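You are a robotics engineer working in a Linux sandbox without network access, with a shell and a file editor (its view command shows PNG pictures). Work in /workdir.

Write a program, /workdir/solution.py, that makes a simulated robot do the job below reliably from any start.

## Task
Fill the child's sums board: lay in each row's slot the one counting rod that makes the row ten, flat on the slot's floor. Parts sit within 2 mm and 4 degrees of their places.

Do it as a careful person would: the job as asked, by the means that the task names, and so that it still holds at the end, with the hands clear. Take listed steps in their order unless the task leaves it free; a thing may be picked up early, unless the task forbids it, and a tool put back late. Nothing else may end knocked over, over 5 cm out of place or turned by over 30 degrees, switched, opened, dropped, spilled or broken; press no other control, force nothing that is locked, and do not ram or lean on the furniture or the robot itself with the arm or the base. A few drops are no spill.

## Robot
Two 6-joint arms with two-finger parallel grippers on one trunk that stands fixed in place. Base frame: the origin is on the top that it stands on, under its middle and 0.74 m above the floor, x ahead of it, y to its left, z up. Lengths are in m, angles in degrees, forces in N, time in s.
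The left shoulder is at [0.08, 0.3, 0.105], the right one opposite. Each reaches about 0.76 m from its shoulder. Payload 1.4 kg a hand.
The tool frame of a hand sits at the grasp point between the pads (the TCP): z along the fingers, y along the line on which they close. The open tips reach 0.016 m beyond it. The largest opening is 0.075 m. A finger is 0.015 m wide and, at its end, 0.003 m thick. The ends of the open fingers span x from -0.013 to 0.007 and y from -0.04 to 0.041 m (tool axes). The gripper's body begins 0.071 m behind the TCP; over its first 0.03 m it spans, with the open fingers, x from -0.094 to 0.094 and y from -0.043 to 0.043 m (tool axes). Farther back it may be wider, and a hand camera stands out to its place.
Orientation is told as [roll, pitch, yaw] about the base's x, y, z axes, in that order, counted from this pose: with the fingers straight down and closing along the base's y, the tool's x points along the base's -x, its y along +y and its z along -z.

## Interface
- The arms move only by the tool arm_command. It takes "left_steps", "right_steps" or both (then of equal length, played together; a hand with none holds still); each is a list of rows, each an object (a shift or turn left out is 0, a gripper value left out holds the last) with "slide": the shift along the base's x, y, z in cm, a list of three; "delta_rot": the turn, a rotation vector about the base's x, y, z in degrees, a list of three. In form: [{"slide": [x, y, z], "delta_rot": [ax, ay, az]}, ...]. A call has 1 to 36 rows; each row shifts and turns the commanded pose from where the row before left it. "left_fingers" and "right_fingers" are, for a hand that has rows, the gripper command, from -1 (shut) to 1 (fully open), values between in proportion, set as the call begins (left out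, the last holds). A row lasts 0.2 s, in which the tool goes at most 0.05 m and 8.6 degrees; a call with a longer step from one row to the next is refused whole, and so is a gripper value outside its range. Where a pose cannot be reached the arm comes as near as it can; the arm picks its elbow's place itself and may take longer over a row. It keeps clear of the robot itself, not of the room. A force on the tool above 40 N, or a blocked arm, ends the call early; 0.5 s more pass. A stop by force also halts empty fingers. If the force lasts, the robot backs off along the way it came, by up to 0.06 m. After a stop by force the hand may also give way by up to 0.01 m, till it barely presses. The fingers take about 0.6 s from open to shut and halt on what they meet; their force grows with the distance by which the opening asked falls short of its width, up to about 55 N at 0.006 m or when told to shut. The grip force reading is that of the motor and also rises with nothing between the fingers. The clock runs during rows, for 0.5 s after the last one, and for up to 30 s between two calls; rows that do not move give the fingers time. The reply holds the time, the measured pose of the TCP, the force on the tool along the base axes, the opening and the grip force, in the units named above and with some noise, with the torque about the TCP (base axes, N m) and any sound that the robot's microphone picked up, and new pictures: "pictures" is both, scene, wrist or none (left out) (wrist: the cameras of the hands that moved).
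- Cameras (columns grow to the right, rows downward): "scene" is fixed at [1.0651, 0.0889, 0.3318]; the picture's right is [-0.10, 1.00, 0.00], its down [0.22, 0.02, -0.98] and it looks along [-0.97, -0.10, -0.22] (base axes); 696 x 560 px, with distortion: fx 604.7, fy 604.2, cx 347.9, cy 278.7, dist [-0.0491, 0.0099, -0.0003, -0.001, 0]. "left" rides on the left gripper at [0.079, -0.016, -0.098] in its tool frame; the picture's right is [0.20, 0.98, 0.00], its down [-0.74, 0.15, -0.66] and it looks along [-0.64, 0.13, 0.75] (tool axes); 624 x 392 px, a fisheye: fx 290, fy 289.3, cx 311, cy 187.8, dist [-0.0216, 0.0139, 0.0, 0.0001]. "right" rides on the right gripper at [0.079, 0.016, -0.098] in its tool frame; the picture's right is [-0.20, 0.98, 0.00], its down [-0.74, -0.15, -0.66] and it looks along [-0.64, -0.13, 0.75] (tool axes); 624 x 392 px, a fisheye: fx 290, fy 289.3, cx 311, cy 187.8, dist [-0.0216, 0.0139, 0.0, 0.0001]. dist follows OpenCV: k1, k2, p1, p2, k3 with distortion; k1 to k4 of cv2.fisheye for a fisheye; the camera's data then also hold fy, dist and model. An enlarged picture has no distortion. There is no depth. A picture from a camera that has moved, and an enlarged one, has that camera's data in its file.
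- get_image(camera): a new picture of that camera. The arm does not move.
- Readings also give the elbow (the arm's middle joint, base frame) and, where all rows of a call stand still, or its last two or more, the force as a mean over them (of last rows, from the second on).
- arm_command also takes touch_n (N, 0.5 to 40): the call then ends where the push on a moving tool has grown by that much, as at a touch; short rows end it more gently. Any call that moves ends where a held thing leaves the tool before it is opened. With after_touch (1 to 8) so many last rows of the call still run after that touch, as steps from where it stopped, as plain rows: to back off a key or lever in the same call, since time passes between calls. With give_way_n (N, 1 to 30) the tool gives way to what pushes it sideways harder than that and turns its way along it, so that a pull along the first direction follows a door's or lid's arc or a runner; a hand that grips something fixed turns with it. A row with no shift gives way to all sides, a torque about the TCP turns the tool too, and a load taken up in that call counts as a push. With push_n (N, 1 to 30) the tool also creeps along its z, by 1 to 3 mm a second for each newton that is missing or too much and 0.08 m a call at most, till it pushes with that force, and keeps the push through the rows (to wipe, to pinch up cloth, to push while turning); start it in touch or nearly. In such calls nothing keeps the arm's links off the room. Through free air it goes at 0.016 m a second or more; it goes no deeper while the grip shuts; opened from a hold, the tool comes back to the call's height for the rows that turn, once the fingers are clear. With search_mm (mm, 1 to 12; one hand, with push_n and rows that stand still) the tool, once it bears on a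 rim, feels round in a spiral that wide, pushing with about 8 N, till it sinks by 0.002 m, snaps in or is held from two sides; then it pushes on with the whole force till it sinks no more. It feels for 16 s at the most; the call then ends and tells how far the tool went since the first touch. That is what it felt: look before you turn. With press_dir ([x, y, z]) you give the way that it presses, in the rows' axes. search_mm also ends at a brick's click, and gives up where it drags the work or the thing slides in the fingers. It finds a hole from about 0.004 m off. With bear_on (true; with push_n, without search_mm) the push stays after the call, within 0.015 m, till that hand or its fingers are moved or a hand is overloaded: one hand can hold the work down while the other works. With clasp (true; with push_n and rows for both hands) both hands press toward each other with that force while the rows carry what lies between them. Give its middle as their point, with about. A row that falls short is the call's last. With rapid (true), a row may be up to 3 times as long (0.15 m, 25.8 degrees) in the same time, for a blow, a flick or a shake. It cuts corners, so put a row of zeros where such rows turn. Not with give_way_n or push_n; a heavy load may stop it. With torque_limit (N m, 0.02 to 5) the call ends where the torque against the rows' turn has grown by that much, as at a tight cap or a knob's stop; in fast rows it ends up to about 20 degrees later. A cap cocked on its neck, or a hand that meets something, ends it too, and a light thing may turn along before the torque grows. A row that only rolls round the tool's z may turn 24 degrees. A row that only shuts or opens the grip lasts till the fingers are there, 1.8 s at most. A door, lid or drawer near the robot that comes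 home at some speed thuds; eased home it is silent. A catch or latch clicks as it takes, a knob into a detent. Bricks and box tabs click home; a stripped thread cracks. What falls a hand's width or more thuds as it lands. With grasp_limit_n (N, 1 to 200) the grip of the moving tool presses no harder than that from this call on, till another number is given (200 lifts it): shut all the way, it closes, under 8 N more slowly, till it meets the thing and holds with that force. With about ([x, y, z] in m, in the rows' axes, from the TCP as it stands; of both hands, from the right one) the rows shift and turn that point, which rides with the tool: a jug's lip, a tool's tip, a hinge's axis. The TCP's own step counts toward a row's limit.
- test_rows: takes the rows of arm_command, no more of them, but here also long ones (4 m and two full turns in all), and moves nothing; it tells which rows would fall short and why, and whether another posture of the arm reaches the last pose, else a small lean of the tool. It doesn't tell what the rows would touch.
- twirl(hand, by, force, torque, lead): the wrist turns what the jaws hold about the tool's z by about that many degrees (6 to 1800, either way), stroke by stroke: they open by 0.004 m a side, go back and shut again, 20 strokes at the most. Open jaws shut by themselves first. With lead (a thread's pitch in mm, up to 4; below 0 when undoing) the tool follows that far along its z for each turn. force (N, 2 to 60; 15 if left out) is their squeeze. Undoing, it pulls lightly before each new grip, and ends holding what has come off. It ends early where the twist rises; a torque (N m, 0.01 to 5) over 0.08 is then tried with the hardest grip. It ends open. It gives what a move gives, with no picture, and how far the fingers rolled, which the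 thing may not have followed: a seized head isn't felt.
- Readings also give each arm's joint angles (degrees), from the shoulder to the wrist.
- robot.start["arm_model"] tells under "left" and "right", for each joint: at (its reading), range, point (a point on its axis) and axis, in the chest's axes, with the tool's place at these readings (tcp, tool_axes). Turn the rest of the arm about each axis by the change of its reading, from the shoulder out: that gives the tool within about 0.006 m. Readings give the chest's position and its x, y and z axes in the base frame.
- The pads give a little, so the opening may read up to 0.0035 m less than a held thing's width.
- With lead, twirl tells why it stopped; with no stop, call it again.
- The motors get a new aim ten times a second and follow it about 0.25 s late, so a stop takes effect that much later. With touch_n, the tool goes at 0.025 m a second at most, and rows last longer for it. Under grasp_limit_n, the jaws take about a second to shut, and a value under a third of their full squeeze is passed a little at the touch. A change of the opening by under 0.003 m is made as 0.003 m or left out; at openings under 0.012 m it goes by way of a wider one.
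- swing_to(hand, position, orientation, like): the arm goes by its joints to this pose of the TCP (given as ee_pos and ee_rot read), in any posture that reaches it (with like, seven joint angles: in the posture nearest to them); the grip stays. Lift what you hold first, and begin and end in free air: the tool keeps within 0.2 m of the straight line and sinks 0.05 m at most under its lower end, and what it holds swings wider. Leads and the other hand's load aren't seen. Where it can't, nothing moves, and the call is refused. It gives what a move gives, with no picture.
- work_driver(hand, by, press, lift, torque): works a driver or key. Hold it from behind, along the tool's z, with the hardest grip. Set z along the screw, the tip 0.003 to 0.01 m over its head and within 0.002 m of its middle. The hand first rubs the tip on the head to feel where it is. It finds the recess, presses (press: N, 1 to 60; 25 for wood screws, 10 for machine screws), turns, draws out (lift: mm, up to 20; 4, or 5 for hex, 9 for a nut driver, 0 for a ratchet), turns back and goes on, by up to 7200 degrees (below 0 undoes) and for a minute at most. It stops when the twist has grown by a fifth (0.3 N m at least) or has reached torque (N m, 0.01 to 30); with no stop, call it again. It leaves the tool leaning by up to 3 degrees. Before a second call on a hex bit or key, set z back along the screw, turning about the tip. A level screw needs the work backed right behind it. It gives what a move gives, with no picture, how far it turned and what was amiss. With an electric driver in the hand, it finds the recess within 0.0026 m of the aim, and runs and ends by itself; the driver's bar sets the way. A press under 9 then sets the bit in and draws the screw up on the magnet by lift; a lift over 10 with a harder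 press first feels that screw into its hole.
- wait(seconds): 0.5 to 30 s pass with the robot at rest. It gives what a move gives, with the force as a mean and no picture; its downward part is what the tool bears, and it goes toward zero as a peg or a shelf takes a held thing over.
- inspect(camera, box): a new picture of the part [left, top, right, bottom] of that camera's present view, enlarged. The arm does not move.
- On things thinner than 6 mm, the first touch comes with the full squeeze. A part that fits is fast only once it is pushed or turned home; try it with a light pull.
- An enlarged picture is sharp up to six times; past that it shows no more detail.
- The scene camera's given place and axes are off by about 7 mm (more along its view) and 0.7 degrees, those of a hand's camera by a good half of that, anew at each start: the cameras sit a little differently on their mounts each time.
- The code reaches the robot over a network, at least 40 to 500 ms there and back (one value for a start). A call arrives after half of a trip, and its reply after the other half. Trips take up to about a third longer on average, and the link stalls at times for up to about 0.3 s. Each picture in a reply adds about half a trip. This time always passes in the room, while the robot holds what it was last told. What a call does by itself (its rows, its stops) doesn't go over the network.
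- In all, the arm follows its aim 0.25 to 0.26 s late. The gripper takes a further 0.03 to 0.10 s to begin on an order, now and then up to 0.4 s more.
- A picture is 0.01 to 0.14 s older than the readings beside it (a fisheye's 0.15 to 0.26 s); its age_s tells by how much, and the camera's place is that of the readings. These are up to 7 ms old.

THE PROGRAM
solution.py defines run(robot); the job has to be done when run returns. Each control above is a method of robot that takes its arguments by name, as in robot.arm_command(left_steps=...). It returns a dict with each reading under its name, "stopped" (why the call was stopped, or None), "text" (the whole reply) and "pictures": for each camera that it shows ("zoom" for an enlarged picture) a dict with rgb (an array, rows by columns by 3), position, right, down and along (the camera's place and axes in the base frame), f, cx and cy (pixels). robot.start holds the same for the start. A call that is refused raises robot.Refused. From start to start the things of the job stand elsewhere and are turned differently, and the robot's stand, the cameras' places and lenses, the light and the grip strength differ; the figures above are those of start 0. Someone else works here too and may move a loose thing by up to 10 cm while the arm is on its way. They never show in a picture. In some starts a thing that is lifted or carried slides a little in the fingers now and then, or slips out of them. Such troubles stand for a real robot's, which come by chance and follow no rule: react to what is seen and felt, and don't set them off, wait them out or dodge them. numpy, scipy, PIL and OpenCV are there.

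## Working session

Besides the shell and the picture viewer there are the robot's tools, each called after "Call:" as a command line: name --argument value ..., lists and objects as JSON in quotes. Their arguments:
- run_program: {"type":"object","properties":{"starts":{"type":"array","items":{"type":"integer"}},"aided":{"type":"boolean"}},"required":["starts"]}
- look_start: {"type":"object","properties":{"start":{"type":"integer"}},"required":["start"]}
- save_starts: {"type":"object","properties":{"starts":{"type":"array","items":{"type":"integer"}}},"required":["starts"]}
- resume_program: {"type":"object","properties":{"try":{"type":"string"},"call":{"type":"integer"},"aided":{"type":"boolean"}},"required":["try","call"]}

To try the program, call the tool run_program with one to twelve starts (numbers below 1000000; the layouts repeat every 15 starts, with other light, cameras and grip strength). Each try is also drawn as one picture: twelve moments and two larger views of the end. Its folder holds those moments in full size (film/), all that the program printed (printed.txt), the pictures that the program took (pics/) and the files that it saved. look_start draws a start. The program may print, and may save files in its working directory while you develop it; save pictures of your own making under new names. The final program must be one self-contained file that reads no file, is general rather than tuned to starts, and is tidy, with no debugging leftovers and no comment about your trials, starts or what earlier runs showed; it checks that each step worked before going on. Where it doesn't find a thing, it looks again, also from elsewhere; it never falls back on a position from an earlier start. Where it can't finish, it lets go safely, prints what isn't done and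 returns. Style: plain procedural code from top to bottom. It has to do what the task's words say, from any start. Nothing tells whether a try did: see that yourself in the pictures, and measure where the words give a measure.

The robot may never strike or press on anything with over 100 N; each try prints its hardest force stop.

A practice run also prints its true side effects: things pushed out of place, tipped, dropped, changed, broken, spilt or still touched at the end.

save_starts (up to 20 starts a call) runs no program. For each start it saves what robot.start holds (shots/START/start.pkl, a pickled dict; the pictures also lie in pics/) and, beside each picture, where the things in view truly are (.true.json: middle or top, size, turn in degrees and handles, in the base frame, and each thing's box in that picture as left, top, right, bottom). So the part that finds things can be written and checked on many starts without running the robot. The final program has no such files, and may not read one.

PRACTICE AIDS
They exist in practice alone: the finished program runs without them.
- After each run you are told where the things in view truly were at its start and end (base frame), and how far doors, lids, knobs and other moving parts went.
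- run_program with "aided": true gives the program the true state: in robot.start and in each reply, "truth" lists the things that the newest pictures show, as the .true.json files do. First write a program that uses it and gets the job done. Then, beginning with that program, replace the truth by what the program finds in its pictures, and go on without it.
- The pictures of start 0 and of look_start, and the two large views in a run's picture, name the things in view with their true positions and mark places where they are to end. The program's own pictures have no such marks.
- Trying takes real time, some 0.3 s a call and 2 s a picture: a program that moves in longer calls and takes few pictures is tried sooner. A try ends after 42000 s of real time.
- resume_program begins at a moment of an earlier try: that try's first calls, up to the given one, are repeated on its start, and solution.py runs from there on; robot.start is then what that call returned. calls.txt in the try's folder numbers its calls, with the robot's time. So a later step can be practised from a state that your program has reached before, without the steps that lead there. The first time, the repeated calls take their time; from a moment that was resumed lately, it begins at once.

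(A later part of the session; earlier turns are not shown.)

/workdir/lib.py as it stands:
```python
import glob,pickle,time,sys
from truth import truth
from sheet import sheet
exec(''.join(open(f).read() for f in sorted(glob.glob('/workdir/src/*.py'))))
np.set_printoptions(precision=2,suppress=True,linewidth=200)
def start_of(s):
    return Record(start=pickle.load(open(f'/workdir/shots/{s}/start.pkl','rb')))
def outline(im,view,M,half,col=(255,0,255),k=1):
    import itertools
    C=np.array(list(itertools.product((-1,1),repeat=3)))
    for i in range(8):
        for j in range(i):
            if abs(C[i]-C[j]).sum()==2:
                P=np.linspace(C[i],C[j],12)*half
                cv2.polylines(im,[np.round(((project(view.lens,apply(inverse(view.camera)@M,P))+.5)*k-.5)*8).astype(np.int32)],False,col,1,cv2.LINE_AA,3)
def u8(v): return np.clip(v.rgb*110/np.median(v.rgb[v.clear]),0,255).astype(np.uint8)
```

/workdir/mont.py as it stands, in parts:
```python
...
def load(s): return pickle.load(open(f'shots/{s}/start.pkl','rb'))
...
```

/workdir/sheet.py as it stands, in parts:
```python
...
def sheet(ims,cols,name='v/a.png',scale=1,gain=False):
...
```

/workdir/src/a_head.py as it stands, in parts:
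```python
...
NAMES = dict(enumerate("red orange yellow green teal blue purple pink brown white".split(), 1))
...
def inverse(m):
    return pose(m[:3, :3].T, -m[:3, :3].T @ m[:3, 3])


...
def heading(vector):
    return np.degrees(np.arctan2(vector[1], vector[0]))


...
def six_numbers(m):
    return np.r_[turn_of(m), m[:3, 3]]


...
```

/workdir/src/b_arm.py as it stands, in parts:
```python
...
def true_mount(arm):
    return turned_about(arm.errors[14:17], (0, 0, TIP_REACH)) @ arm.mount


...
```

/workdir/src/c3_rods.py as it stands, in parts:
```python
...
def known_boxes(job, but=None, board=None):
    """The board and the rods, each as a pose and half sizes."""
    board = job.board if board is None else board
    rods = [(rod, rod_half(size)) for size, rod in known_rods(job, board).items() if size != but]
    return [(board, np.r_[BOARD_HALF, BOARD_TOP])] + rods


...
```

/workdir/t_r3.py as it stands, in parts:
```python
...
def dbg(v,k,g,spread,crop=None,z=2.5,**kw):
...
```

```bash
cd /workdir; cut -c1-200 runs/012_start2/notes.txt
```

```text
board #8 6 [325.4, 238.7, 53.3]
find #10 [1, 2, 3, 4, 5, 6, 7, 8, 9, 10] missing [] fingers [5, 0]
ROD 10 #12 t 0 ('left', 0.8, 'turn', 0, 'pitch', 0, 'roll', 0, 'reach', 55, 'open', 32, (0, 1))
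  held #18 [-0.0, 3.2, -0.5, -0.5, -0.1, -1.2]
 took 10 #18 (16.8, [-0.1, 3.3, -0.5, -0.2, -0.1, -1.5])
  held #19 [0.1, -4.4, 0.6, 3.2, 0.2, -1.4]
  glide #20 near [-2.6, -4.2, 2.9] far [-3.9, 10.8] rp [14.6, 2.5] TRUE [-1, 0, 16] 1 17 15
  glide #21 near [-3.1, -5.1, 2.5] far [-4.0, 11.4] rp [14.7, 2.9] TRUE [-2, -2, 17] 1 18 15
  bear #23 near [0.6, 1.5, -6.9] far [1.2, -8.6] rp [-0.6, -0.5]
  seated 10 #26 lay_rod (1.0, 2, [0.0, -0.0, -0.0, -0.1, -0.1, 0.0])
ROD 9 #27 t 0 ('left', 0.0, 'turn', 180, 'pitch', 0, 'roll', 0, 'reach', 55, 'open', 32, (180, -1))
 took 9 #33 (17.0, [0.0, -0.4, -0.4, 0.0, -0.3, -0.2])
  glide #35 near [-4.9, -4.9, 4.3] far [-4.3, 11.6] rp [14.6, 2.6] TRUE [-5, 0, 19] 6 18 15
  bear #37 near [0.4, 3.0, -8.2] far [3.4, -9.0] rp [-0.7, -0.3]
  seated 9 #40 lay_rod (0.74, 2, [0.0, -0.0, 0.0, -0.0, -0.2, -0.0])
ROD 8 #41 t 0 ('left', 1.6, 'turn', 0, 'pitch', 8, 'roll', 0, 'reach', 55, 'open', 32, (0, 1))
 took 8 #47 (16.8, [0.0, -0.1, 0.0, -0.3, 0.1, 0.9])
  glide #49 near [-5.3, -5.7, 1.9] far [-4.3, 10.5] rp [14.6, 3.5] TRUE [-4, -2, 14] 1 13 15
  glide #50 near [-4.1, -5.0, 4.5] far [-4.0, 12.2] rp [15.1, 3.1] TRUE [-3, -2, 18] 5 16 16
  bear #52 near [0.9, 1.9, -4.5] far [1.7, -5.7] rp [-0.2, -0.5]
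  seated 8 #55 lay_rod (1.0, 2, [0.0, -0.0, -0.0, 0.1, -0.2, -0.0])
ROD 7 #56 t 0 ('left', 2.9, 'turn', 180, 'pitch', 24, 'roll', 0, 'reach', 55, 'open', 32, (180, -1))
 took 7 #62 (17.0, [-0.0, 0.1, -0.1, -0.3, -0.2, -0.1])
  glide #64 near [-3.6, -5.8, 6.1] far [-4.9, 13.3] rp [15.2, 3.3] TRUE [-1, -1, 20] 8 18 15
  held #64 [-0.0, -12.0, 0.2, 1.6, 0.3, -6.3]
  glide #65 near [-2.5, -6.6, 5.0] far [-5.8, 11.3] rp [15.0, 2.9] TRUE [-2, -3, 26] 1 37 22
  held #65 [-0.0, -6.2, 0.1, 0.7, 0.2, -5.0]
  glide #66 near [-3.3, -6.1, 5.4] far [-4.9, 12.8] rp [14.9, 3.5] TRUE [-2, 0, 32] 0 49 26
  held #66 [-0.0, -7.1, 0.1, -0.8, 0.1, -1.2]
  glide #67 near [-3.2, -5.3, 7.0] far [-4.3, 13.3] rp [15.3, 2.9] TRUE [2, 2, 33] -3 56 32
  held #67 [-0.1, -13.2, 0.0, 0.7, 0.0, -8.4]
  glide #68 near [1.0, -3.9, 10.6] far [-4.6, 15.7] rp [15.2, 2.3] TRUE [11, 3, 43] -4 76 43
  glide #69 near [1.0, -5.0, 11.2] far [-5.4, 16.1] rp [15.3, 2.2] TRUE [11, 3, 43] -4 76 43
  !! line_up failed #69
  held #71 [0.0, 5.9, -0.2, -2.2, -0.3, -1.1]
  glide #72 near [-3.8, -6.3, 4.8] far [-5.4, 12.2] rp [15.1, 3.4] TRUE [5, 4, 40] -4 69 39
  held #72 [-0.0, -6.1, -0.0, 1.3, -0.0, -1.3]
  glide #73 near [-1.8, -4.2, 7.9] far [-3.7, 14.5] rp [14.9, 3.0] TRUE [10, 5, 44] -4 77 44
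  glide #74 near [-2.0, -4.7, 8.4] far [-4.4, 15.2] rp [15.1, 3.1] TRUE [10, 5, 44] -4 77 44
  held #74 [-0.0, -6.2, 0.1, 1.8, -0.0, -1.8]
  glide #75 near [1.8, -3.6, 11.5] far [-4.9, 16.8] rp [15.3, 2.3] TRUE [14, 5, 47] -4 84 49
  glide #76 near [0.9, -4.4, 11.0] far [-4.7, 16.5] rp [15.3, 2.5] TRUE [12, 4, 46] -4 82 47
  held #76 [-0.0, -0.6, -0.0, -1.1, -0.2, -3.1]
  bear #78 near [-4.9, -3.8, -6.8] far [-1.6, -4.3] rp [0.6, 1.2]
  seated 7 #81 lay_rod (1.0, 1, [0.1, -0.0, 0.0, 0.0, -0.2, -0.0])
ROD 6 #82 t 0 ('left', 0.0, 'turn', 180, 'pitch', 0, 'roll', 0, 'reach', 54, 'open', 32, (180, -1))
 took 6 #88 (16.8, [0.0, -0.7, -0.3, -0.5, -0.4, 1.6])
  glide #90 near [-4.1, -7.5, 3.0] far [-6.4, 9.5] rp [15.4, 3.5] TRUE [-3, -4, 14] 1 14 16
  bear #92 near [0.2, -0.0, -7.4] far [1.1, -7.1] rp [-0.8, 0.2]
  !! NOT SEATED 6 #95 lay_rod None
inspected #96 not done [1, 2, 3, 4, 5]
ROD 5 #98 t 0 ('left', 0.3, 'turn', 180, 'pitch', 0, 'roll', 0, 'reach', 45, 'open', 32, (180, -1))
  held #103 [0.0, -0.2, -0.3, 0.2, -0.5, 2.0]
 took 5 #103 (17.0, [0.0, -0.3, -0.3, -0.2, -0.5, 3.4])
  glide #105 near [-3.4, -5.8, 3.3] far [-4.9, 8.9] rp [14.9, 3.6] TRUE [-2, -1, 15] 2 13 16
  glide #106 near [-4.2, -4.8, 4.1] far [-3.8, 9.4] rp [14.6, 3.5] TRUE [-4, -2, 16] 4 15 16
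  bear #108 near [-1.4, -0.3, -5.9] far [1.6, -5.3] rp [-0.2, 0.4]
  seated 5 #111 lay_rod (1.0, 2, [0.1, 0.0, 0.0, -0.1, -0.1, -0.1])
ROD 4 #112 t 0 ('left', 1.3, 'turn', 180, 'pitch', 0, 'roll', 0, 'reach', 36, 'open', 32, (180, -1))
  held #117 [0.0, 0.6, -0.2, -0.3, -0.3, 2.3]
 took 4 #117 (17.0, [0.0, 0.7, -0.2, -0.4, -0.3, 1.6])
  glide #119 near [-2.4, -6.2, 4.4] far [-5.2, 9.4] rp [15.0, 4.1] TRUE [0, -2, 17] 6 15 15
  bear #121 near [-1.1, -1.8, -7.2] far [-0.5, -6.4] rp [-0.2, 0.7]
  seated 4 #124 lay_rod (0.99, 2, [0.0, -0.0, -0.0, -0.1, 0.0, -0.1])
ROD 3 #125 t 0 ('left', 0.0, 'turn', 180, 'pitch', 0, 'roll', 0, 'reach', 27, 'open', 32, (180, -1))
 took 3 #130 (17.0, [-0.0, -0.0, -0.1, -1.4, -0.2, 0.5])
  glide #132 near [-3.6, -7.4, 4.8] far [-6.7, 9.2] rp [14.9, 4.8] TRUE [-2, -4, 16] 5 14 15
  bear #134 near [-0.4, -0.6, -7.5] far [0.0, -7.1] rp [-0.5, 0.4]
  seated 3 #137 lay_rod (0.96, 2, [0.0, -0.0, -0.0, -0.1, 0.1, -0.1])
ROD 2 #138 t 0 ('left', 0.0, 'turn', 180, 'pitch', 0, 'roll', 0, 'reach', 18, 'open', 32, (180, -1))
 took 2 #143 (16.8, [-0.0, 0.2, -0.1, 0.5, -0.4, -1.2])
  glide #145 near [-2.5, -6.1, 4.0] far [-5.6, 7.6] rp [15.1, 5.8] TRUE [1, -2, 16] 5 13 16
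  glide #146 near [-2.5, -5.3, 2.9] far [-4.8, 6.4] rp [14.8, 5.6] TRUE [-1, -2, 15] 4 12 16
  bear #148 near [-1.7, -0.3, -8.2] far [-0.1, -7.8] rp [-0.2, 0.5]
  seated 2 #151 lay_rod (0.98, 2, [0.0, -0.0, -0.0, -0.1, -0.0, -0.0])
ROD 1 #152 t 0 ('left', 0.0, 'turn', 180, 'pitch', 0, 'roll', 0, 'reach', 9, 'open', 32, (180, 1))
 took 1 #158 (16.8, [-0.0, 0.1, -0.0, -1.9, 0.0, 0.9])
  glide #160 near [-2.9, -6.6, 4.3] far [-6.3, 7.3] rp [15.2, 9.6] TRUE [0, -5, 13] 3 9 18
  glide #161 near [-6.3, -7.0, 5.2] far [-6.5, 8.4] rp [15.3, 10.4] TRUE [-4, -3, 16] 5 12 18
  glide #162 near [-3.1, -5.4, 4.9] far [-5.0, 8.0] rp [14.8, 10.1] TRUE [1, -3, 14] 4 10 18
  bear #164 near [0.7, -0.5, -6.1] far [-0.5, -6.1] rp [-0.1, -0.1]
  seated 1 #167 lay_rod (1.0, 2, [-0.0, -0.0, -0.0, -0.1, 0.0, -0.0])
inspected #169 not done []
END #170 t 529.5 cpu 44.5
```

```bash
cd /workdir && cut -c1-200 runs/012_start14/notes.txt
```

```text
board #8 6 [238.0, -74.2, 82.1]
find #9 [1, 2, 3, 4, 5, 6, 7, 8, 9, 10] missing [] fingers [4, 5]
ROD 10 #11 t 0 ('right', 3.0, 'turn', 0, 'pitch', 0, 'roll', 0, 'reach', 55, 'open', 32, (180, -1))
  !! follow #12 10 moved take_rod
 !! NOT TAKEN 10 #12 None
ROD 10 #13 t 0 ('right', 5.8, 'turn', 0, 'pitch', -8, 'roll', 0, 'reach', 55, 'open', 32, (180, -1))
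  !! follow #14 10 moved take_rod
 !! NOT TAKEN 10 #14 None
ROD 10 #15 t 0 ('right', 11.7, 'turn', 0, 'pitch', -24, 'roll', 8, 'reach', 55, 'open', 32, (180, -1))
 took 10 #22 (16.9, [-0.0, 0.2, 0.1, -1.7, 0.2, 2.5])
  glide #25 near [-3.6, -4.7, 3.9] far [-3.2, 11.3] rp [14.4, 2.4] TRUE [-2, 0, 16] 4 15 15
  glide #26 near [-3.6, -4.3, 2.6] far [-3.2, 10.6] rp [14.4, 2.6] TRUE [-3, -1, 17] 4 16 15
  glide #27 near [-3.4, -5.3, 4.1] far [-4.5, 12.6] rp [15.0, 2.7] TRUE [-2, -2, 18] 5 17 16
  bear #29 near [-0.8, 0.6, -4.8] far [1.1, -3.5] rp [-0.2, 0.4]
  !! NOT SEATED 10 #30 put_in None
  !! put_in failed #30
  glide #33 near [-2.2, -4.9, 3.9] far [-4.3, 11.8] rp [14.9, 2.5] TRUE [0, -2, 16] 4 15 15
  glide #34 near [-4.4, -6.8, 4.2] far [-6.0, 13.5] rp [15.1, 3.0] TRUE [-3, -3, 18] 4 18 16
  bear #36 near [1.1, 1.4, -4.8] far [0.7, -4.1] rp [-0.5, 0.2]
  seated 10 #39 lay_rod (1.0, 2, [0.0, -0.0, 0.0, -0.1, -0.3, -0.0])
ROD 9 #42 t 0 ('left', 1.0, 'turn', 0, 'pitch', -8, 'roll', 0, 'reach', 55, 'open', 32, (0, 1))
 took 9 #47 (16.9, [-0.1, 0.5, 0.3, 0.1, 0.1, 1.7])
  glide #49 near [-3.0, -4.3, 3.1] far [-3.9, 10.7] rp [14.7, 2.7] TRUE [-1, -1, 15] 3 13 15
  glide #50 near [-4.8, -7.8, 6.0] far [-6.1, 13.9] rp [15.3, 2.9] TRUE [-5, -4, 19] 7 18 16
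  glide #51 near [-5.3, -6.3, 4.8] far [-4.9, 13.0] rp [15.0, 3.0] TRUE [-4, -2, 17] 4 15 15
  bear #53 near [-0.9, 0.3, -6.3] far [1.0, -5.3] rp [-0.4, 0.3]
  !! NOT SEATED 9 #56 lay_rod (0.62, 2, [-0.0, 0.0, -0.0, 0.1, -0.1, -0.0])
inspected #58 not done [1, 2, 3, 4, 5, 6, 7, 8]
ROD 8 #60 t 0 ('left', 0.3, 'turn', 0, 'pitch', 0, 'roll', 0, 'reach', 55, 'open', 32, (0, 1))
 took 8 #67 (16.9, [-0.0, 0.0, 0.3, 0.1, 0.4, 1.9])
  glide #69 near [-3.1, -4.9, 1.1] far [-4.1, 8.1] rp [14.8, 2.8] TRUE [-2, 0, 12] -1 10 15
  glide #70 near [-5.2, -5.5, 6.9] far [-4.5, 14.2] rp [15.0, 3.0] TRUE [-4, -4, 19] 6 18 15
  bear #72 near [-0.3, -0.4, -4.8] far [-0.6, -3.9] rp [-0.2, 0.4]
  seated 8 #73 put_in (0.93, 1, [0.1, 0.0, -0.0, 0.0, -0.2, 0.0])
  seated 8 #76 lay_rod (0.98, 2, [0.1, -0.0, -0.0, 0.1, -0.3, 0.0])
  ??  #79 test_rows None ["2 (row 8: the arm would meet the robot's body; short by 0.009 m and 3.0 degrees; another posture of the arm reaches the last pose)"]
  ??  #80 test_rows None ["2 (row 8: the arm would meet the robot's body; short by 0.014 m and 4.0 degrees; another posture of the arm reaches the last pose)"]
  ??  #81 test_rows None ["2 (row 8: the arm would meet the robot's body; short by 0.014 m and 4.0 degrees; another posture of the arm reaches the last pose)"]
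  ??  #82 test_rows None ["2 (row 8: the arm would meet the robot's body; short by 0.009 m and 3.0 degrees; another posture of the arm reaches the last pose)"]
  ??  #83 test_rows None ["2 (row 8: the arm would meet the robot's body; short by 0.009 m and 3.0 degrees; another posture of the arm reaches the last pose)"]
  ??  #84 test_rows None ["1 (row 7: the arm would meet the robot's body; short by 0.007 m and 2.0 degrees; another posture of the arm reaches the last pose)"]
  ??  #85 test_rows None ["1 (row 7: the arm would meet the robot's body; short by 0.009 m and 3.0 degrees; another posture of the arm reaches the last pose)"]
  ??  #86 test_rows None ["3 (row 8: the arm would meet the robot's body; short by 0.013 m and 4.0 degrees; another posture of the arm reaches the last pose)"]
  ??  #87 test_rows None ["3 (row 8: the arm would meet the robot's body; short by 0.013 m and 4.0 degrees; another posture of the arm reaches the last pose)"]
  ??  #88 test_rows None ["11 (row 7: the arm would meet the robot's body; short by 0.01 m and 3.0 degrees; another posture of the arm reaches the last pose)"]
  ??  #89 test_rows None ["11 (row 7: the arm would meet the robot's body; short by 0.01 m and 3.0 degrees; another posture of the arm reaches the last pose)"]
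  ??  #90 test_rows None ["3 (row 8: the arm would meet the robot's body; short by 0.023 m and 7.0 degrees; another posture of the arm reaches the last pose)"]
  ??  #91 test_rows None ["3 (row 8: the arm would meet the robot's body; short by 0.023 m and 7.0 degrees; another posture of the arm reaches the last pose)"]
  ??  #92 test_rows None ["2 (row 8: the arm would meet the robot's body; short by 0.011 m and 3.0 degrees; another posture of the arm reaches the last pose)"]
  ??  #93 test_rows None ["2 (row 8: the arm would meet the robot's body; short by 0.019 m and 5.0 degrees; another posture of the arm reaches the last pose)"]
  ??  #94 test_rows None ["2 (row 8: the arm would meet the robot's body; short by 0.019 m and 5.0 degrees; another posture of the arm reaches the last pose)"]
  ??  #95 test_rows None ["1 (row 7: the arm would meet the robot's body; short by 0.009 m and 3.0 degrees; another posture of the arm reaches the last pose)"]
  ??  #96 test_rows None ["2 (row 8: the arm would meet the robot's body; short by 0.011 m and 3.0 degrees; another posture of the arm reaches the last pose)"]
  ??  #97 test_rows None ["2 (row 8: the arm would meet the robot's body; short by 0.011 m and 3.0 degrees; another posture of the arm reaches the last pose)"]
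  ??  #98 test_rows None ["7 (row 8: the arm would meet the robot's body; short by 0.033 m and 7.0 degrees; another posture of the arm reaches the last pose)"]
  ??  #99 test_rows None ["6 (row 8: the arm would meet the robot's body; short by 0.033 m and 7.0 degrees; another posture of the arm reaches the last pose)"]
  ??  #100 test_rows None ["2 (row 8: the arm would meet the robot's body; short by 0.013 m and 4.0 degrees; another posture of the arm reaches the last pose)"]
  ??  #101 test_rows None ["2 (row 8: the arm would meet the robot's body; short by 0.013 m and 4.0 degrees; another posture of the arm reaches the last pose)"]
  ??  #102 test_rows None ["2 (row 7: the arm would meet the robot's body; short by 0.013 m and 4.0 degrees; another posture of the arm reaches the last pose)"]
  ??  #103 test_rows None ["3 (row 8: the arm would meet the robot's body; short by 0.011 m and 4.0 degrees; another posture of the arm reaches the last pose)"]
  ??  #104 test_rows None ["3 (row 8: the arm would meet the robot's body; short by 0.016 m and 5.0 degrees; another posture of the arm reaches the last pose)"]
  ??  #105 test_rows None ["3 (row 8: the arm would meet the robot's body; short by 0.016 m and 5.0 degrees; another posture of the arm reaches the last pose)"]
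  ??  #106 test_rows None ["2 (row 7: the arm would meet the robot's body; short by 0.013 m and 4.0 degrees; another posture of the arm reaches the last pose)"]
  ??  #107 test_rows None ["3 (row 8: the arm would meet the robot's body; short by 0.011 m and 4.0 degrees; another posture of the arm reaches the last pose)"]
  ??  #108 test_rows None ["3 (row 8: the arm would meet the robot's body; short by 0.013 m and 5.0 degrees; another posture of the arm reaches the last pose)"]
  ??  #109 test_rows None ["14 (row 8: the arm would meet the robot's body; short by 0.02 m and 5.0 degrees; another posture of the arm reaches the last pose)"]
  ??  #110 test_rows None ["14 (row 8: the arm would meet the robot's body; short by 0.02 m and 5.0 degrees; another posture of the arm reaches the last pose)"]
  ??  #111 test_rows None ["1 (row 7: the arm would meet the robot's body; short by 0.004 m and 1.0 degrees; another posture of the arm reaches the last pose)"]
  ??  #112 test_rows None ["9 (row 9: the arm would meet the robot's body; short by 0.011 m and 0.0 degrees; another posture of the arm reaches the last pose)"]
ROD 7 #113 t 0 ('right', 41.7, 'turn', 180, 'pitch', 24, 'roll', -16, 'reach', 114, 'open', 32, None)
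 took 7 #119 (16.9, [-0.0, -0.0, 0.1, 0.5, 0.4, -2.5])
  !! set_down 7 #124 True
ROD 7 #125 t 0 ('right', 3.0, 'turn', 180, 'pitch', 0, 'roll', 0, 'reach', 55, 'open', 32, (180, -1))
 took 7 #131 (16.9, [0.0, -0.3, 0.2, 0.6, 0.1, 0.3])
  glide #134 near [-3.1, -5.0, 3.2] far [-3.9, 10.2] rp [15.1, 3.3] TRUE [-2, 0, 16] 3 15 15
  glide #135 near [-0.7, -4.3, 2.9] far [-3.6, 8.8] rp [15.0, 2.7] TRUE [-1, 0, 16] 4 14 15
  glide #136 near [-2.6, -5.6, 4.3] far [-4.2, 10.3] rp [14.9, 2.8] TRUE [-2, -1, 17] 4 15 15
  bear #138 near [-0.6, -0.9, -7.0] far [-1.0, -5.9] rp [-0.1, 0.5]
  seated 7 #141 lay_rod (1.0, 2, [0.1, 0.0, 0.0, -0.1, -0.4, -0.0])
ROD 6 #143 t 0 ('left', 0.0, 'turn', 0, 'pitch', 0, 'roll', 0, 'reach', 54, 'open', 32, (0, 1))
 took 6 #148 (16.9, [-0.0, 0.1, -0.0, 0.3, -0.1, 0.7])
  glide #150 near [-3.1, -5.5, 5.0] far [-4.7, 10.9] rp [15.1, 3.2] TRUE [-2, 0, 17] 5 15 15
  bear #152 near [-1.6, 0.3, -7.0] far [0.9, -5.4] rp [-0.5, 0.8]
  seated 6 #155 lay_rod (1.0, 2, [0.1, 0.0, -0.0, 0.1, -0.3, -0.0])
ROD 5 #156 t 0 ('left', 2.3, 'turn', 0, 'pitch', 0, 'roll', 0, 'reach', 45, 'open', 32, (0, 1))
  !! follow #159 5 UNSEEN reach_down
  !! reach_down failed #159
 !! NOT TAKEN 5 #161 None
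find #185 [5] missing [] fingers [5, 5]
ROD 5 #187 t 0 ('right', 2.6, 'turn', 180, 'pitch', -16, 'roll', 0, 'reach', 45, 'open', 32, (180, -1))
 took 5 #192 (16.9, [0.0, 0.1, 0.1, -0.1, 0.3, 1.7])
  glide #194 near [-1.6, -5.2, 3.2] far [-4.7, 8.0] rp [15.1, 3.1] TRUE [2, 0, 16] 5 13 15
  glide #195 near [-2.8, -7.4, 3.0] far [-7.4, 8.5] rp [14.8, 3.5] TRUE [-1, -3, 18] 6 15 15
  bear #197 near [-2.6, -1.6, -5.3] far [-1.7, -3.7] rp [-0.1, 1.0]
  !! NOT SEATED 5 #198 put_in None
  !! put_in failed #198
  glide #201 near [-3.0, -4.4, 4.6] far [-4.0, 10.5] rp [15.0, 3.8] TRUE [1, 0, 18] 7 15 15
  glide #202 near [-1.2, -6.6, 3.9] far [-6.4, 9.1] rp [15.0, 3.3] TRUE [2, -4, 17] 6 14 15
  glide #203 near [-2.4, -3.8, 2.3] far [-2.9, 7.4] rp [14.5, 3.3] TRUE [0, 1, 16] 5 13 15
  glide #204 near [-1.7, -5.5, 2.3] far [-4.8, 7.2] rp [14.8, 3.2] TRUE [1, -3, 15] 5 12 15
  bear #206 near [7.3, -0.9, -3.8] far [-1.4, -6.1] rp [-0.1, -1.4]
  !! NOT SEATED 5 #207 put_in None
  !! put_in failed #207
  held #209 [-0.0, -2.0, 0.1, -0.8, 0.1, -0.5]
  glide #210 near [-4.6, -6.9, 7.0] far [-6.1, 13.3] rp [15.0, 4.1] TRUE [0, -3, 22] 11 19 15
  glide #211 near [-2.7, -7.0, 4.0] far [-6.6, 9.8] rp [14.9, 3.7] TRUE [1, -2, 17] 6 14 15
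  bear #213 near [6.5, 0.2, -4.4] far [0.8, -5.8] rp [-0.6, -0.9]
  !! NO BOARD #216 lay_rod
  !! NO BOARD #218 inspect_slots
  !! NO BOARD #220 inspect_slots
inspected #222 not done [1, 2, 3, 4]
ROD 4 #224 t 0 ('right', 0.0, 'turn', 180, 'pitch', 0, 'roll', 0, 'reach', 36, 'open', 32, (180, -1))
 took 4 #229 (16.9, [-0.0, 0.2, 0.1, -0.1, 0.1, 0.5])
  glide #231 near [-2.9, -4.9, 4.3] far [-4.1, 9.2] rp [15.3, 3.9] TRUE [0, -1, 16] 5 14 16
  glide #232 near [-2.8, -6.3, 4.5] far [-5.8, 9.5] rp [15.0, 4.0] TRUE [-2, -3, 17] 6 15 15
  bear #234 near [-0.9, -1.4, -7.4] far [-1.5, -6.6] rp [-0.1, 0.6]
  seated 4 #237 lay_rod (1.0, 2, [-0.0, -0.0, -0.0, -0.1, -0.1, -0.1])
ROD 3 #240 t 0 ('left', 0.0, 'turn', 0, 'pitch', 0, 'roll', 0, 'reach', 27, 'open', 32, (0, -1))
 took 3 #245 (16.9, [-0.0, 0.1, -0.0, 0.4, -0.1, 0.1])
  glide #247 near [-3.7, -7.4, 4.0] far [-6.8, 8.3] rp [15.2, 4.7] TRUE [0, -5, 16] 5 13 16
  glide #248 near [-3.0, -4.6, 4.5] far [-3.9, 8.7] rp [15.1, 4.6] TRUE [-1, 1, 17] 6 14 15
  glide #249 near [-3.7, -4.6, 4.9] far [-3.7, 9.2] rp [14.9, 4.6] TRUE [-1, -2, 17] 6 15 16
  bear #251 near [-1.8, -0.0, -6.8] far [0.1, -6.5] rp [-0.2, 0.3]
  seated 3 #254 lay_rod (1.0, 2, [-0.0, -0.0, 0.0, -0.0, -0.1, 0.0])
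ROD 2 #255 t 0 ('left', 0.0, 'turn', 0, 'pitch', 0, 'roll', 0, 'reach', 18, 'open', 32, (0, -1))
 took 2 #260 (16.9, [0.0, -0.1, 0.0, -0.0, 0.0, -0.3])
  glide #262 near [-4.8, -6.6, 4.3] far [-6.1, 8.1] rp [15.0, 6.2] TRUE [0, -4, 15] 4 12 16
  bear #264 near [-0.7, -0.4, -7.2] far [-0.3, -7.2] rp [0.2, -0.1]
  seated 2 #267 lay_rod (0.98, 2, [0.0, -0.0, 0.0, -0.1, -0.1, 0.0])
ROD 1 #269 t 0 ('right', 0.0, 'turn', 180, 'pitch', 0, 'roll', 0, 'reach', 9, 'open', 32, (180, 1))
 took 1 #274 (16.9, [-0.0, -0.0, -0.0, 0.4, -0.0, 0.5])
  glide #276 near [-1.3, -6.2, 6.5] far [-5.7, 9.6] rp [14.7, 9.8] TRUE [1, -2, 17] 6 13 17
  glide #277 near [-4.0, -5.1, 7.1] far [-4.7, 10.3] rp [14.7, 10.2] TRUE [-3, -1, 19] 8 15 18
  bear #279 near [-0.1, -0.0, -7.1] far [-0.0, -7.0] rp [-0.3, 0.4]
  seated 1 #282 lay_rod (1.0, 2, [-0.0, -0.0, 0.0, -0.1, 0.0, -0.1])
  !! NOT SEATED 2 #283 inspect_slots None
  !! NOT SEATED 3 #283 inspect_slots None
  !! NOT SEATED 5 #283 inspect_slots None
  !! NOT SEATED 6 #283 inspect_slots None
  !! NOT SEATED 3 #284 inspect_slots None
  !! NOT SEATED 5 #284 inspect_slots None
  !! NOT SEATED 5 #285 inspect_slots None
inspected #286 not done []
END #287 t 865.6 cpu 77.8
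```

View /workdir/runs/012_start14/film.png

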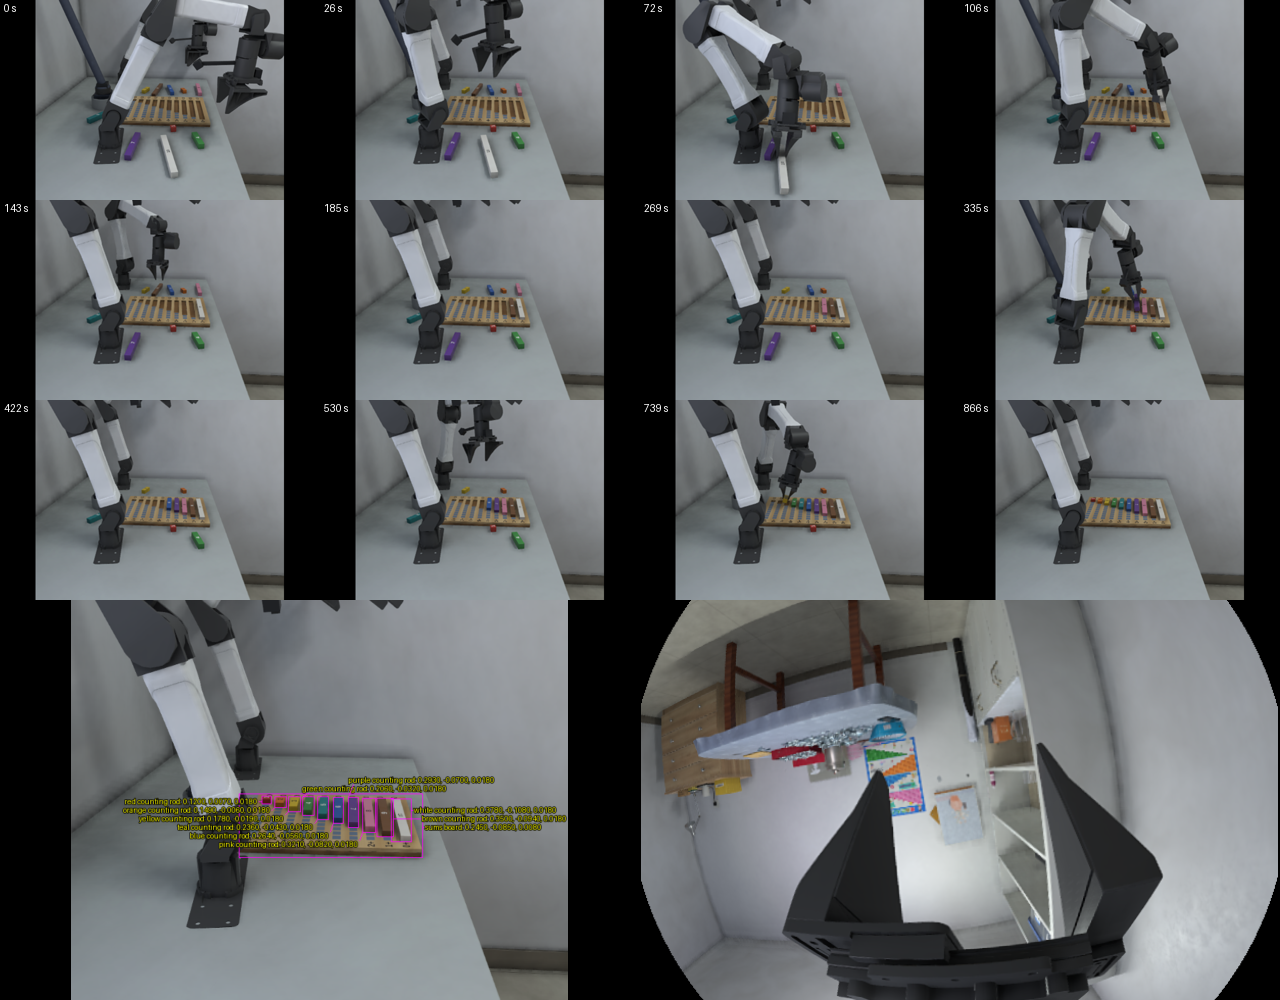

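```bash
cd /workdir && (time python replay.py 012_start2 see_held_rod,is_seated,see_loose_rod,board_in) 2>&1 | tail -5 & (cd /workdir; python replay.py 012_start14 see_held_rod,is_seated,follow_rod,board_in); wait; ls -la cap_*; cat t_r3.py t_h2.py
```

```text
275

real	0m52.306s
user	0m46.221s
sys	0m1.301s
All ten rods were seen lying in their slots.
225
-rw-r--r-- 1 agent agent 535779416 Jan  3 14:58 cap_012_start14.pkl
-rw-r--r-- 1 agent agent 391992726 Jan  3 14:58 cap_012_start2.pkl
from lib import *
import lib
VS=pickle.load(open('views.pkl','rb'));ims=[]
def dbg(v,k,g,spread,crop=None,z=2.5,**kw):
    keep={};fe,fp=lib.find_edges,lib.fit_pose
    def s1(*x): keep['a']=x;keep['r']=fe(*x);return keep['r']
    def s2(*x): keep['p']=fp(*x);return keep['p']
    lib.find_edges,lib.fit_pose=s1,s2;f=fit_rod(v,k,g,spread,**kw);lib.find_edges,lib.fit_pose=fe,fp
    im=cv2.resize(u8(v),None,fx=z,fy=z,interpolation=cv2.INTER_CUBIC)
    if 'p' in keep:
        e=keep['a'][2];px,n,sc,vis=keep['r'];rod=keep['p'][0];P=project(v.lens,apply(inverse(v.camera)@rod,e[:,:3]));miss=((P-px)*n).sum(1)
        for p,m,s_,vi in zip(P,miss,sc,vis): cv2.circle(im,tuple(np.round((p+.5)*z-.5).astype(int).tolist()),1,(0,0,255) if not vi else (255,255,0) if s_<=.09 else (0,255,0) if abs(m)<1 else (255,0,0),-1)
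    return f,im
if __name__=='__main__':
  for s,k in((8,8),(9,10),(20,7),(27,6)):
    B,V=VS[s];T=truth(s);W=B@inverse(flat_pose(*T[0]));v=[v for tag,v,r in V if tag==('rod',k)][0];M=W@flat_pose(*T[k],UNIT/2)
    gs=rod_guesses(v,k,v.camera[:2,3],.33,0)
    f,im=dbg(v,k,gs[0] if k in(7,8) else M,[.5,.5,15,.02,.02,.0015]);ims.append(im[:750,600:1000])
  sheet(ims,4)
from lib import *
E=[]
for run_ in('008_start0','008_start1'):
  C=pickle.load(open(f'cap_{run_}.pkl','rb'));L=pickle.load(open(f'runs/{run_}/log.pkl','rb'));last=None;seen=set()
  for n,i,a,r in C:
    if n=='squared': pre=r
    if n=='see_held_rod': k=a[1];last=i
    if n=='board_in' and i==last and r is not None:
        v=a[1];v.clear=make_view(v.lens).clear&~hand_mask(v.lens,true_mount(v.arm),v.arm.opening);tool=v.camera@inverse(true_mount(v.arm));T={t['name'].split()[0]:t for t in L[i][2]['truth']}
        if NAMES[k] not in T: continue
        t=T[NAMES[k]];b=T['sums'];tc=apply(inverse(flat_pose(*b['centre'][:2],b['yaw'])),t['centre'])
        f=fit_rod(v,k,tool@pre,[0.5, 1.0, 0.5, 0.004, 0.0005, 0.0015])
        def err(M):
            M=inverse(r)@M;c=np.abs(M[2,:3])@rod_half(k)*2;sg=np.sign(M[0,0])
            return np.r_[(M[:3,3]-tc)*1e3*(sg,1,1),(c-np.diff(t['foot_top_z'])[0])*1e3]
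        if k not in seen or 0: print(k,i,v.arm.name[0],err(tool@pre).round(1),f and (err(f.pose).round(1),round(float(f.share),2),f.ends))
        seen.add(k)
        if f: E.append(np.r_[err(tool@pre),err(f.pose)])
print(np.mean(E,0),np.std(E,0))
```

```bash
cd /workdir && cat > t_d.py <<'EOF'
from t_r3 import *
C=pickle.load(open('cap_012_start2.pkl','rb'))
ims=[]
for n,i,a,r in C:
    if n=='see_held_rod' and i in (18,19,62,63,64,65):
        v,k,held=a;tool=v.camera@inverse(true_mount(v.arm))
        f,im=dbg(v,k,tool@held,[0.5, 0.4, 0.5, 0.003, 0.0005, 0.001],z=2)
        print(i,f and (f.share,f.ends,six_numbers(inverse(tool@held)@f.pose)*[1,1,1,1e3,1e3,1e3]))
        ims.append(im[0:784,400:900])
sheet(ims,3)
EOF
sed -i "s/^VS=pickle.load(open('views.pkl','rb'));ims=\[\]/ims=[]/; s/^if __name__=='__main__':/if __name__=='__main__':\n  VS=pickle.load(open('views.pkl','rb'))/" t_r3.py; python t_d.py
```

```text
18 (np.float64(0.656934306569343), 1, array([-0.03, -0.02, -0.37, -0.18, -0.12, -0.07]))
19 (np.float64(0.580110497237569), 1, array([ 0.01, -0.02,  0.02, -0.07,  0.09,  0.07]))
62 (np.float64(1.0), 1, array([-0.01,  0.  , -0.11, -0.36, -0.22,  0.01]))
63 (np.float64(1.0), 1, array([-0.  ,  0.01,  0.05,  0.  , -0.01, -0.01]))
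64 (np.float64(0.6792452830188679), 1, array([ 0.02, -0.01, -0.01,  0.01, -0.02,  0.18]))
65 (np.float64(0.7142857142857143), 2, array([ 0.01, -0.02,  0.03,  0.03,  0.19, -0.02]))
```

View /workdir/v/a.png

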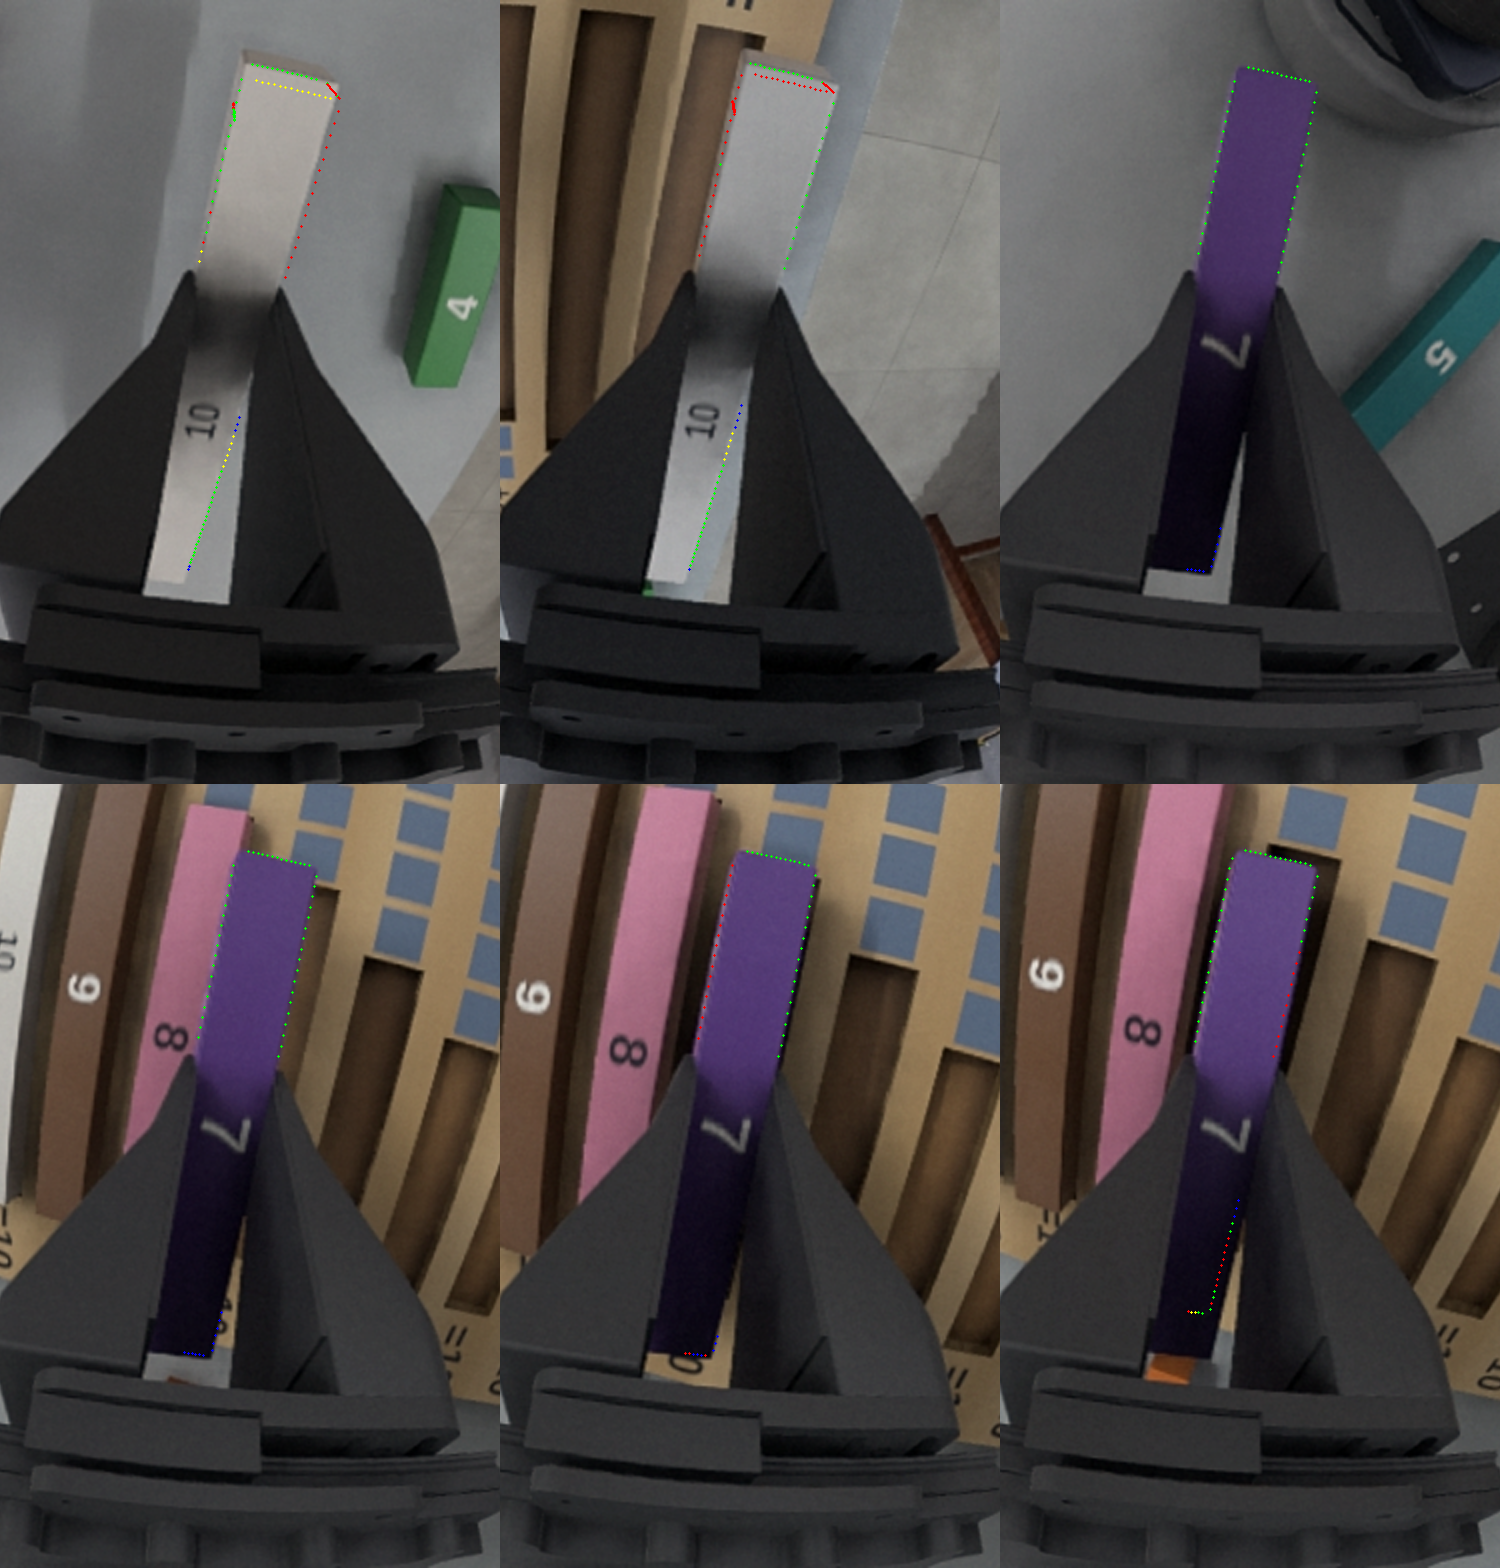

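```bash
cd /workdir && cat > t_d.py <<'EOF'
from t_r3 import *
C=pickle.load(open('cap_012_start14.pkl','rb'));L=pickle.load(open('runs/012_start14/log.pkl','rb'))
ims=[]
def tr(i,k):
    for t in L[i][2]['truth']:
        if t['name'].split()[0]==NAMES[k]: return t['centre'],t['yaw']
for n,i,a,r in C:
    if n=='follow_rod' and (a[2] in(10,5)):
        job,v,k=a;M=job.rods.get(k,job.lost.get(k))
        print(i,k,r,(M[:3,3]*1e3).round(1),round(heading(M[:3,0]),1),tr(i,k))
        if i in(12,14,16,158,159,188):
            f,im=dbg(v,k,M,[0.5, 0.5, 15, 0.02, 0.02, 0.002],z=2,others=known_boxes(job,k));ims.append(im[:,250:950]);print('   ',f and (f.share,f.ends))
sheet(ims,3,scale=.8)
EOF
python t_d.py
```

```text
12 10 False [ 165.7 -410.8    8.5] 92.3 ([0.157, -0.43, 0.009], 93.0)
    (np.float64(0.712430426716141), 1)
14 10 False [ 144.5 -431.6    9. ] 92.5 ([0.157, -0.43, 0.009], 93.0)
    (np.float64(0.9527410207939508), 2)
16 10 True [ 144.5 -432.3    9. ] 92.6 ([0.157, -0.43, 0.009], 93.0)
    (np.float64(0.9837837837837838), 2)
17 10 True [ 144.  -432.4    9.1] 92.6 ([0.157, -0.43, 0.009], 93.0)
18 10 True [ 143.7 -431.9    9. ] 92.5 ([0.157, -0.43, 0.009], 93.0)
19 10 True [ 143.  -432.1    8.3] 92.6 ([0.157, -0.43, 0.009], 93.0)
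20 10 True [ 143.9 -431.8    9.1] 92.7 ([0.157, -0.43, 0.009], 93.0)
157 5 True [ -13.  -124.2    8.8] 49.8 ([-0.005, -0.124, 0.009], 49.0)
158 5 True [ -13.8 -124.5    9. ] 49.4 ([-0.005, -0.124, 0.009], 49.0)
    (np.float64(0.9693721286370595), 2)
159 5 False [ -13.8 -124.5    9. ] 49.4 ([-0.005, -0.124, 0.009], 49.0)
    None
188 5 True [ -13.8 -120.6    8.6] 48.7 ([-0.005, -0.124, 0.009], 49.0)
    (np.float64(1.0), 2)
189 5 True [ -14.1 -120.2    9.4] 49.0 ([-0.005, -0.124, 0.009], 49.0)
190 5 True [ -13.7 -119.9    8.1] 49.0 ([-0.005, -0.124, 0.009], 49.0)
```

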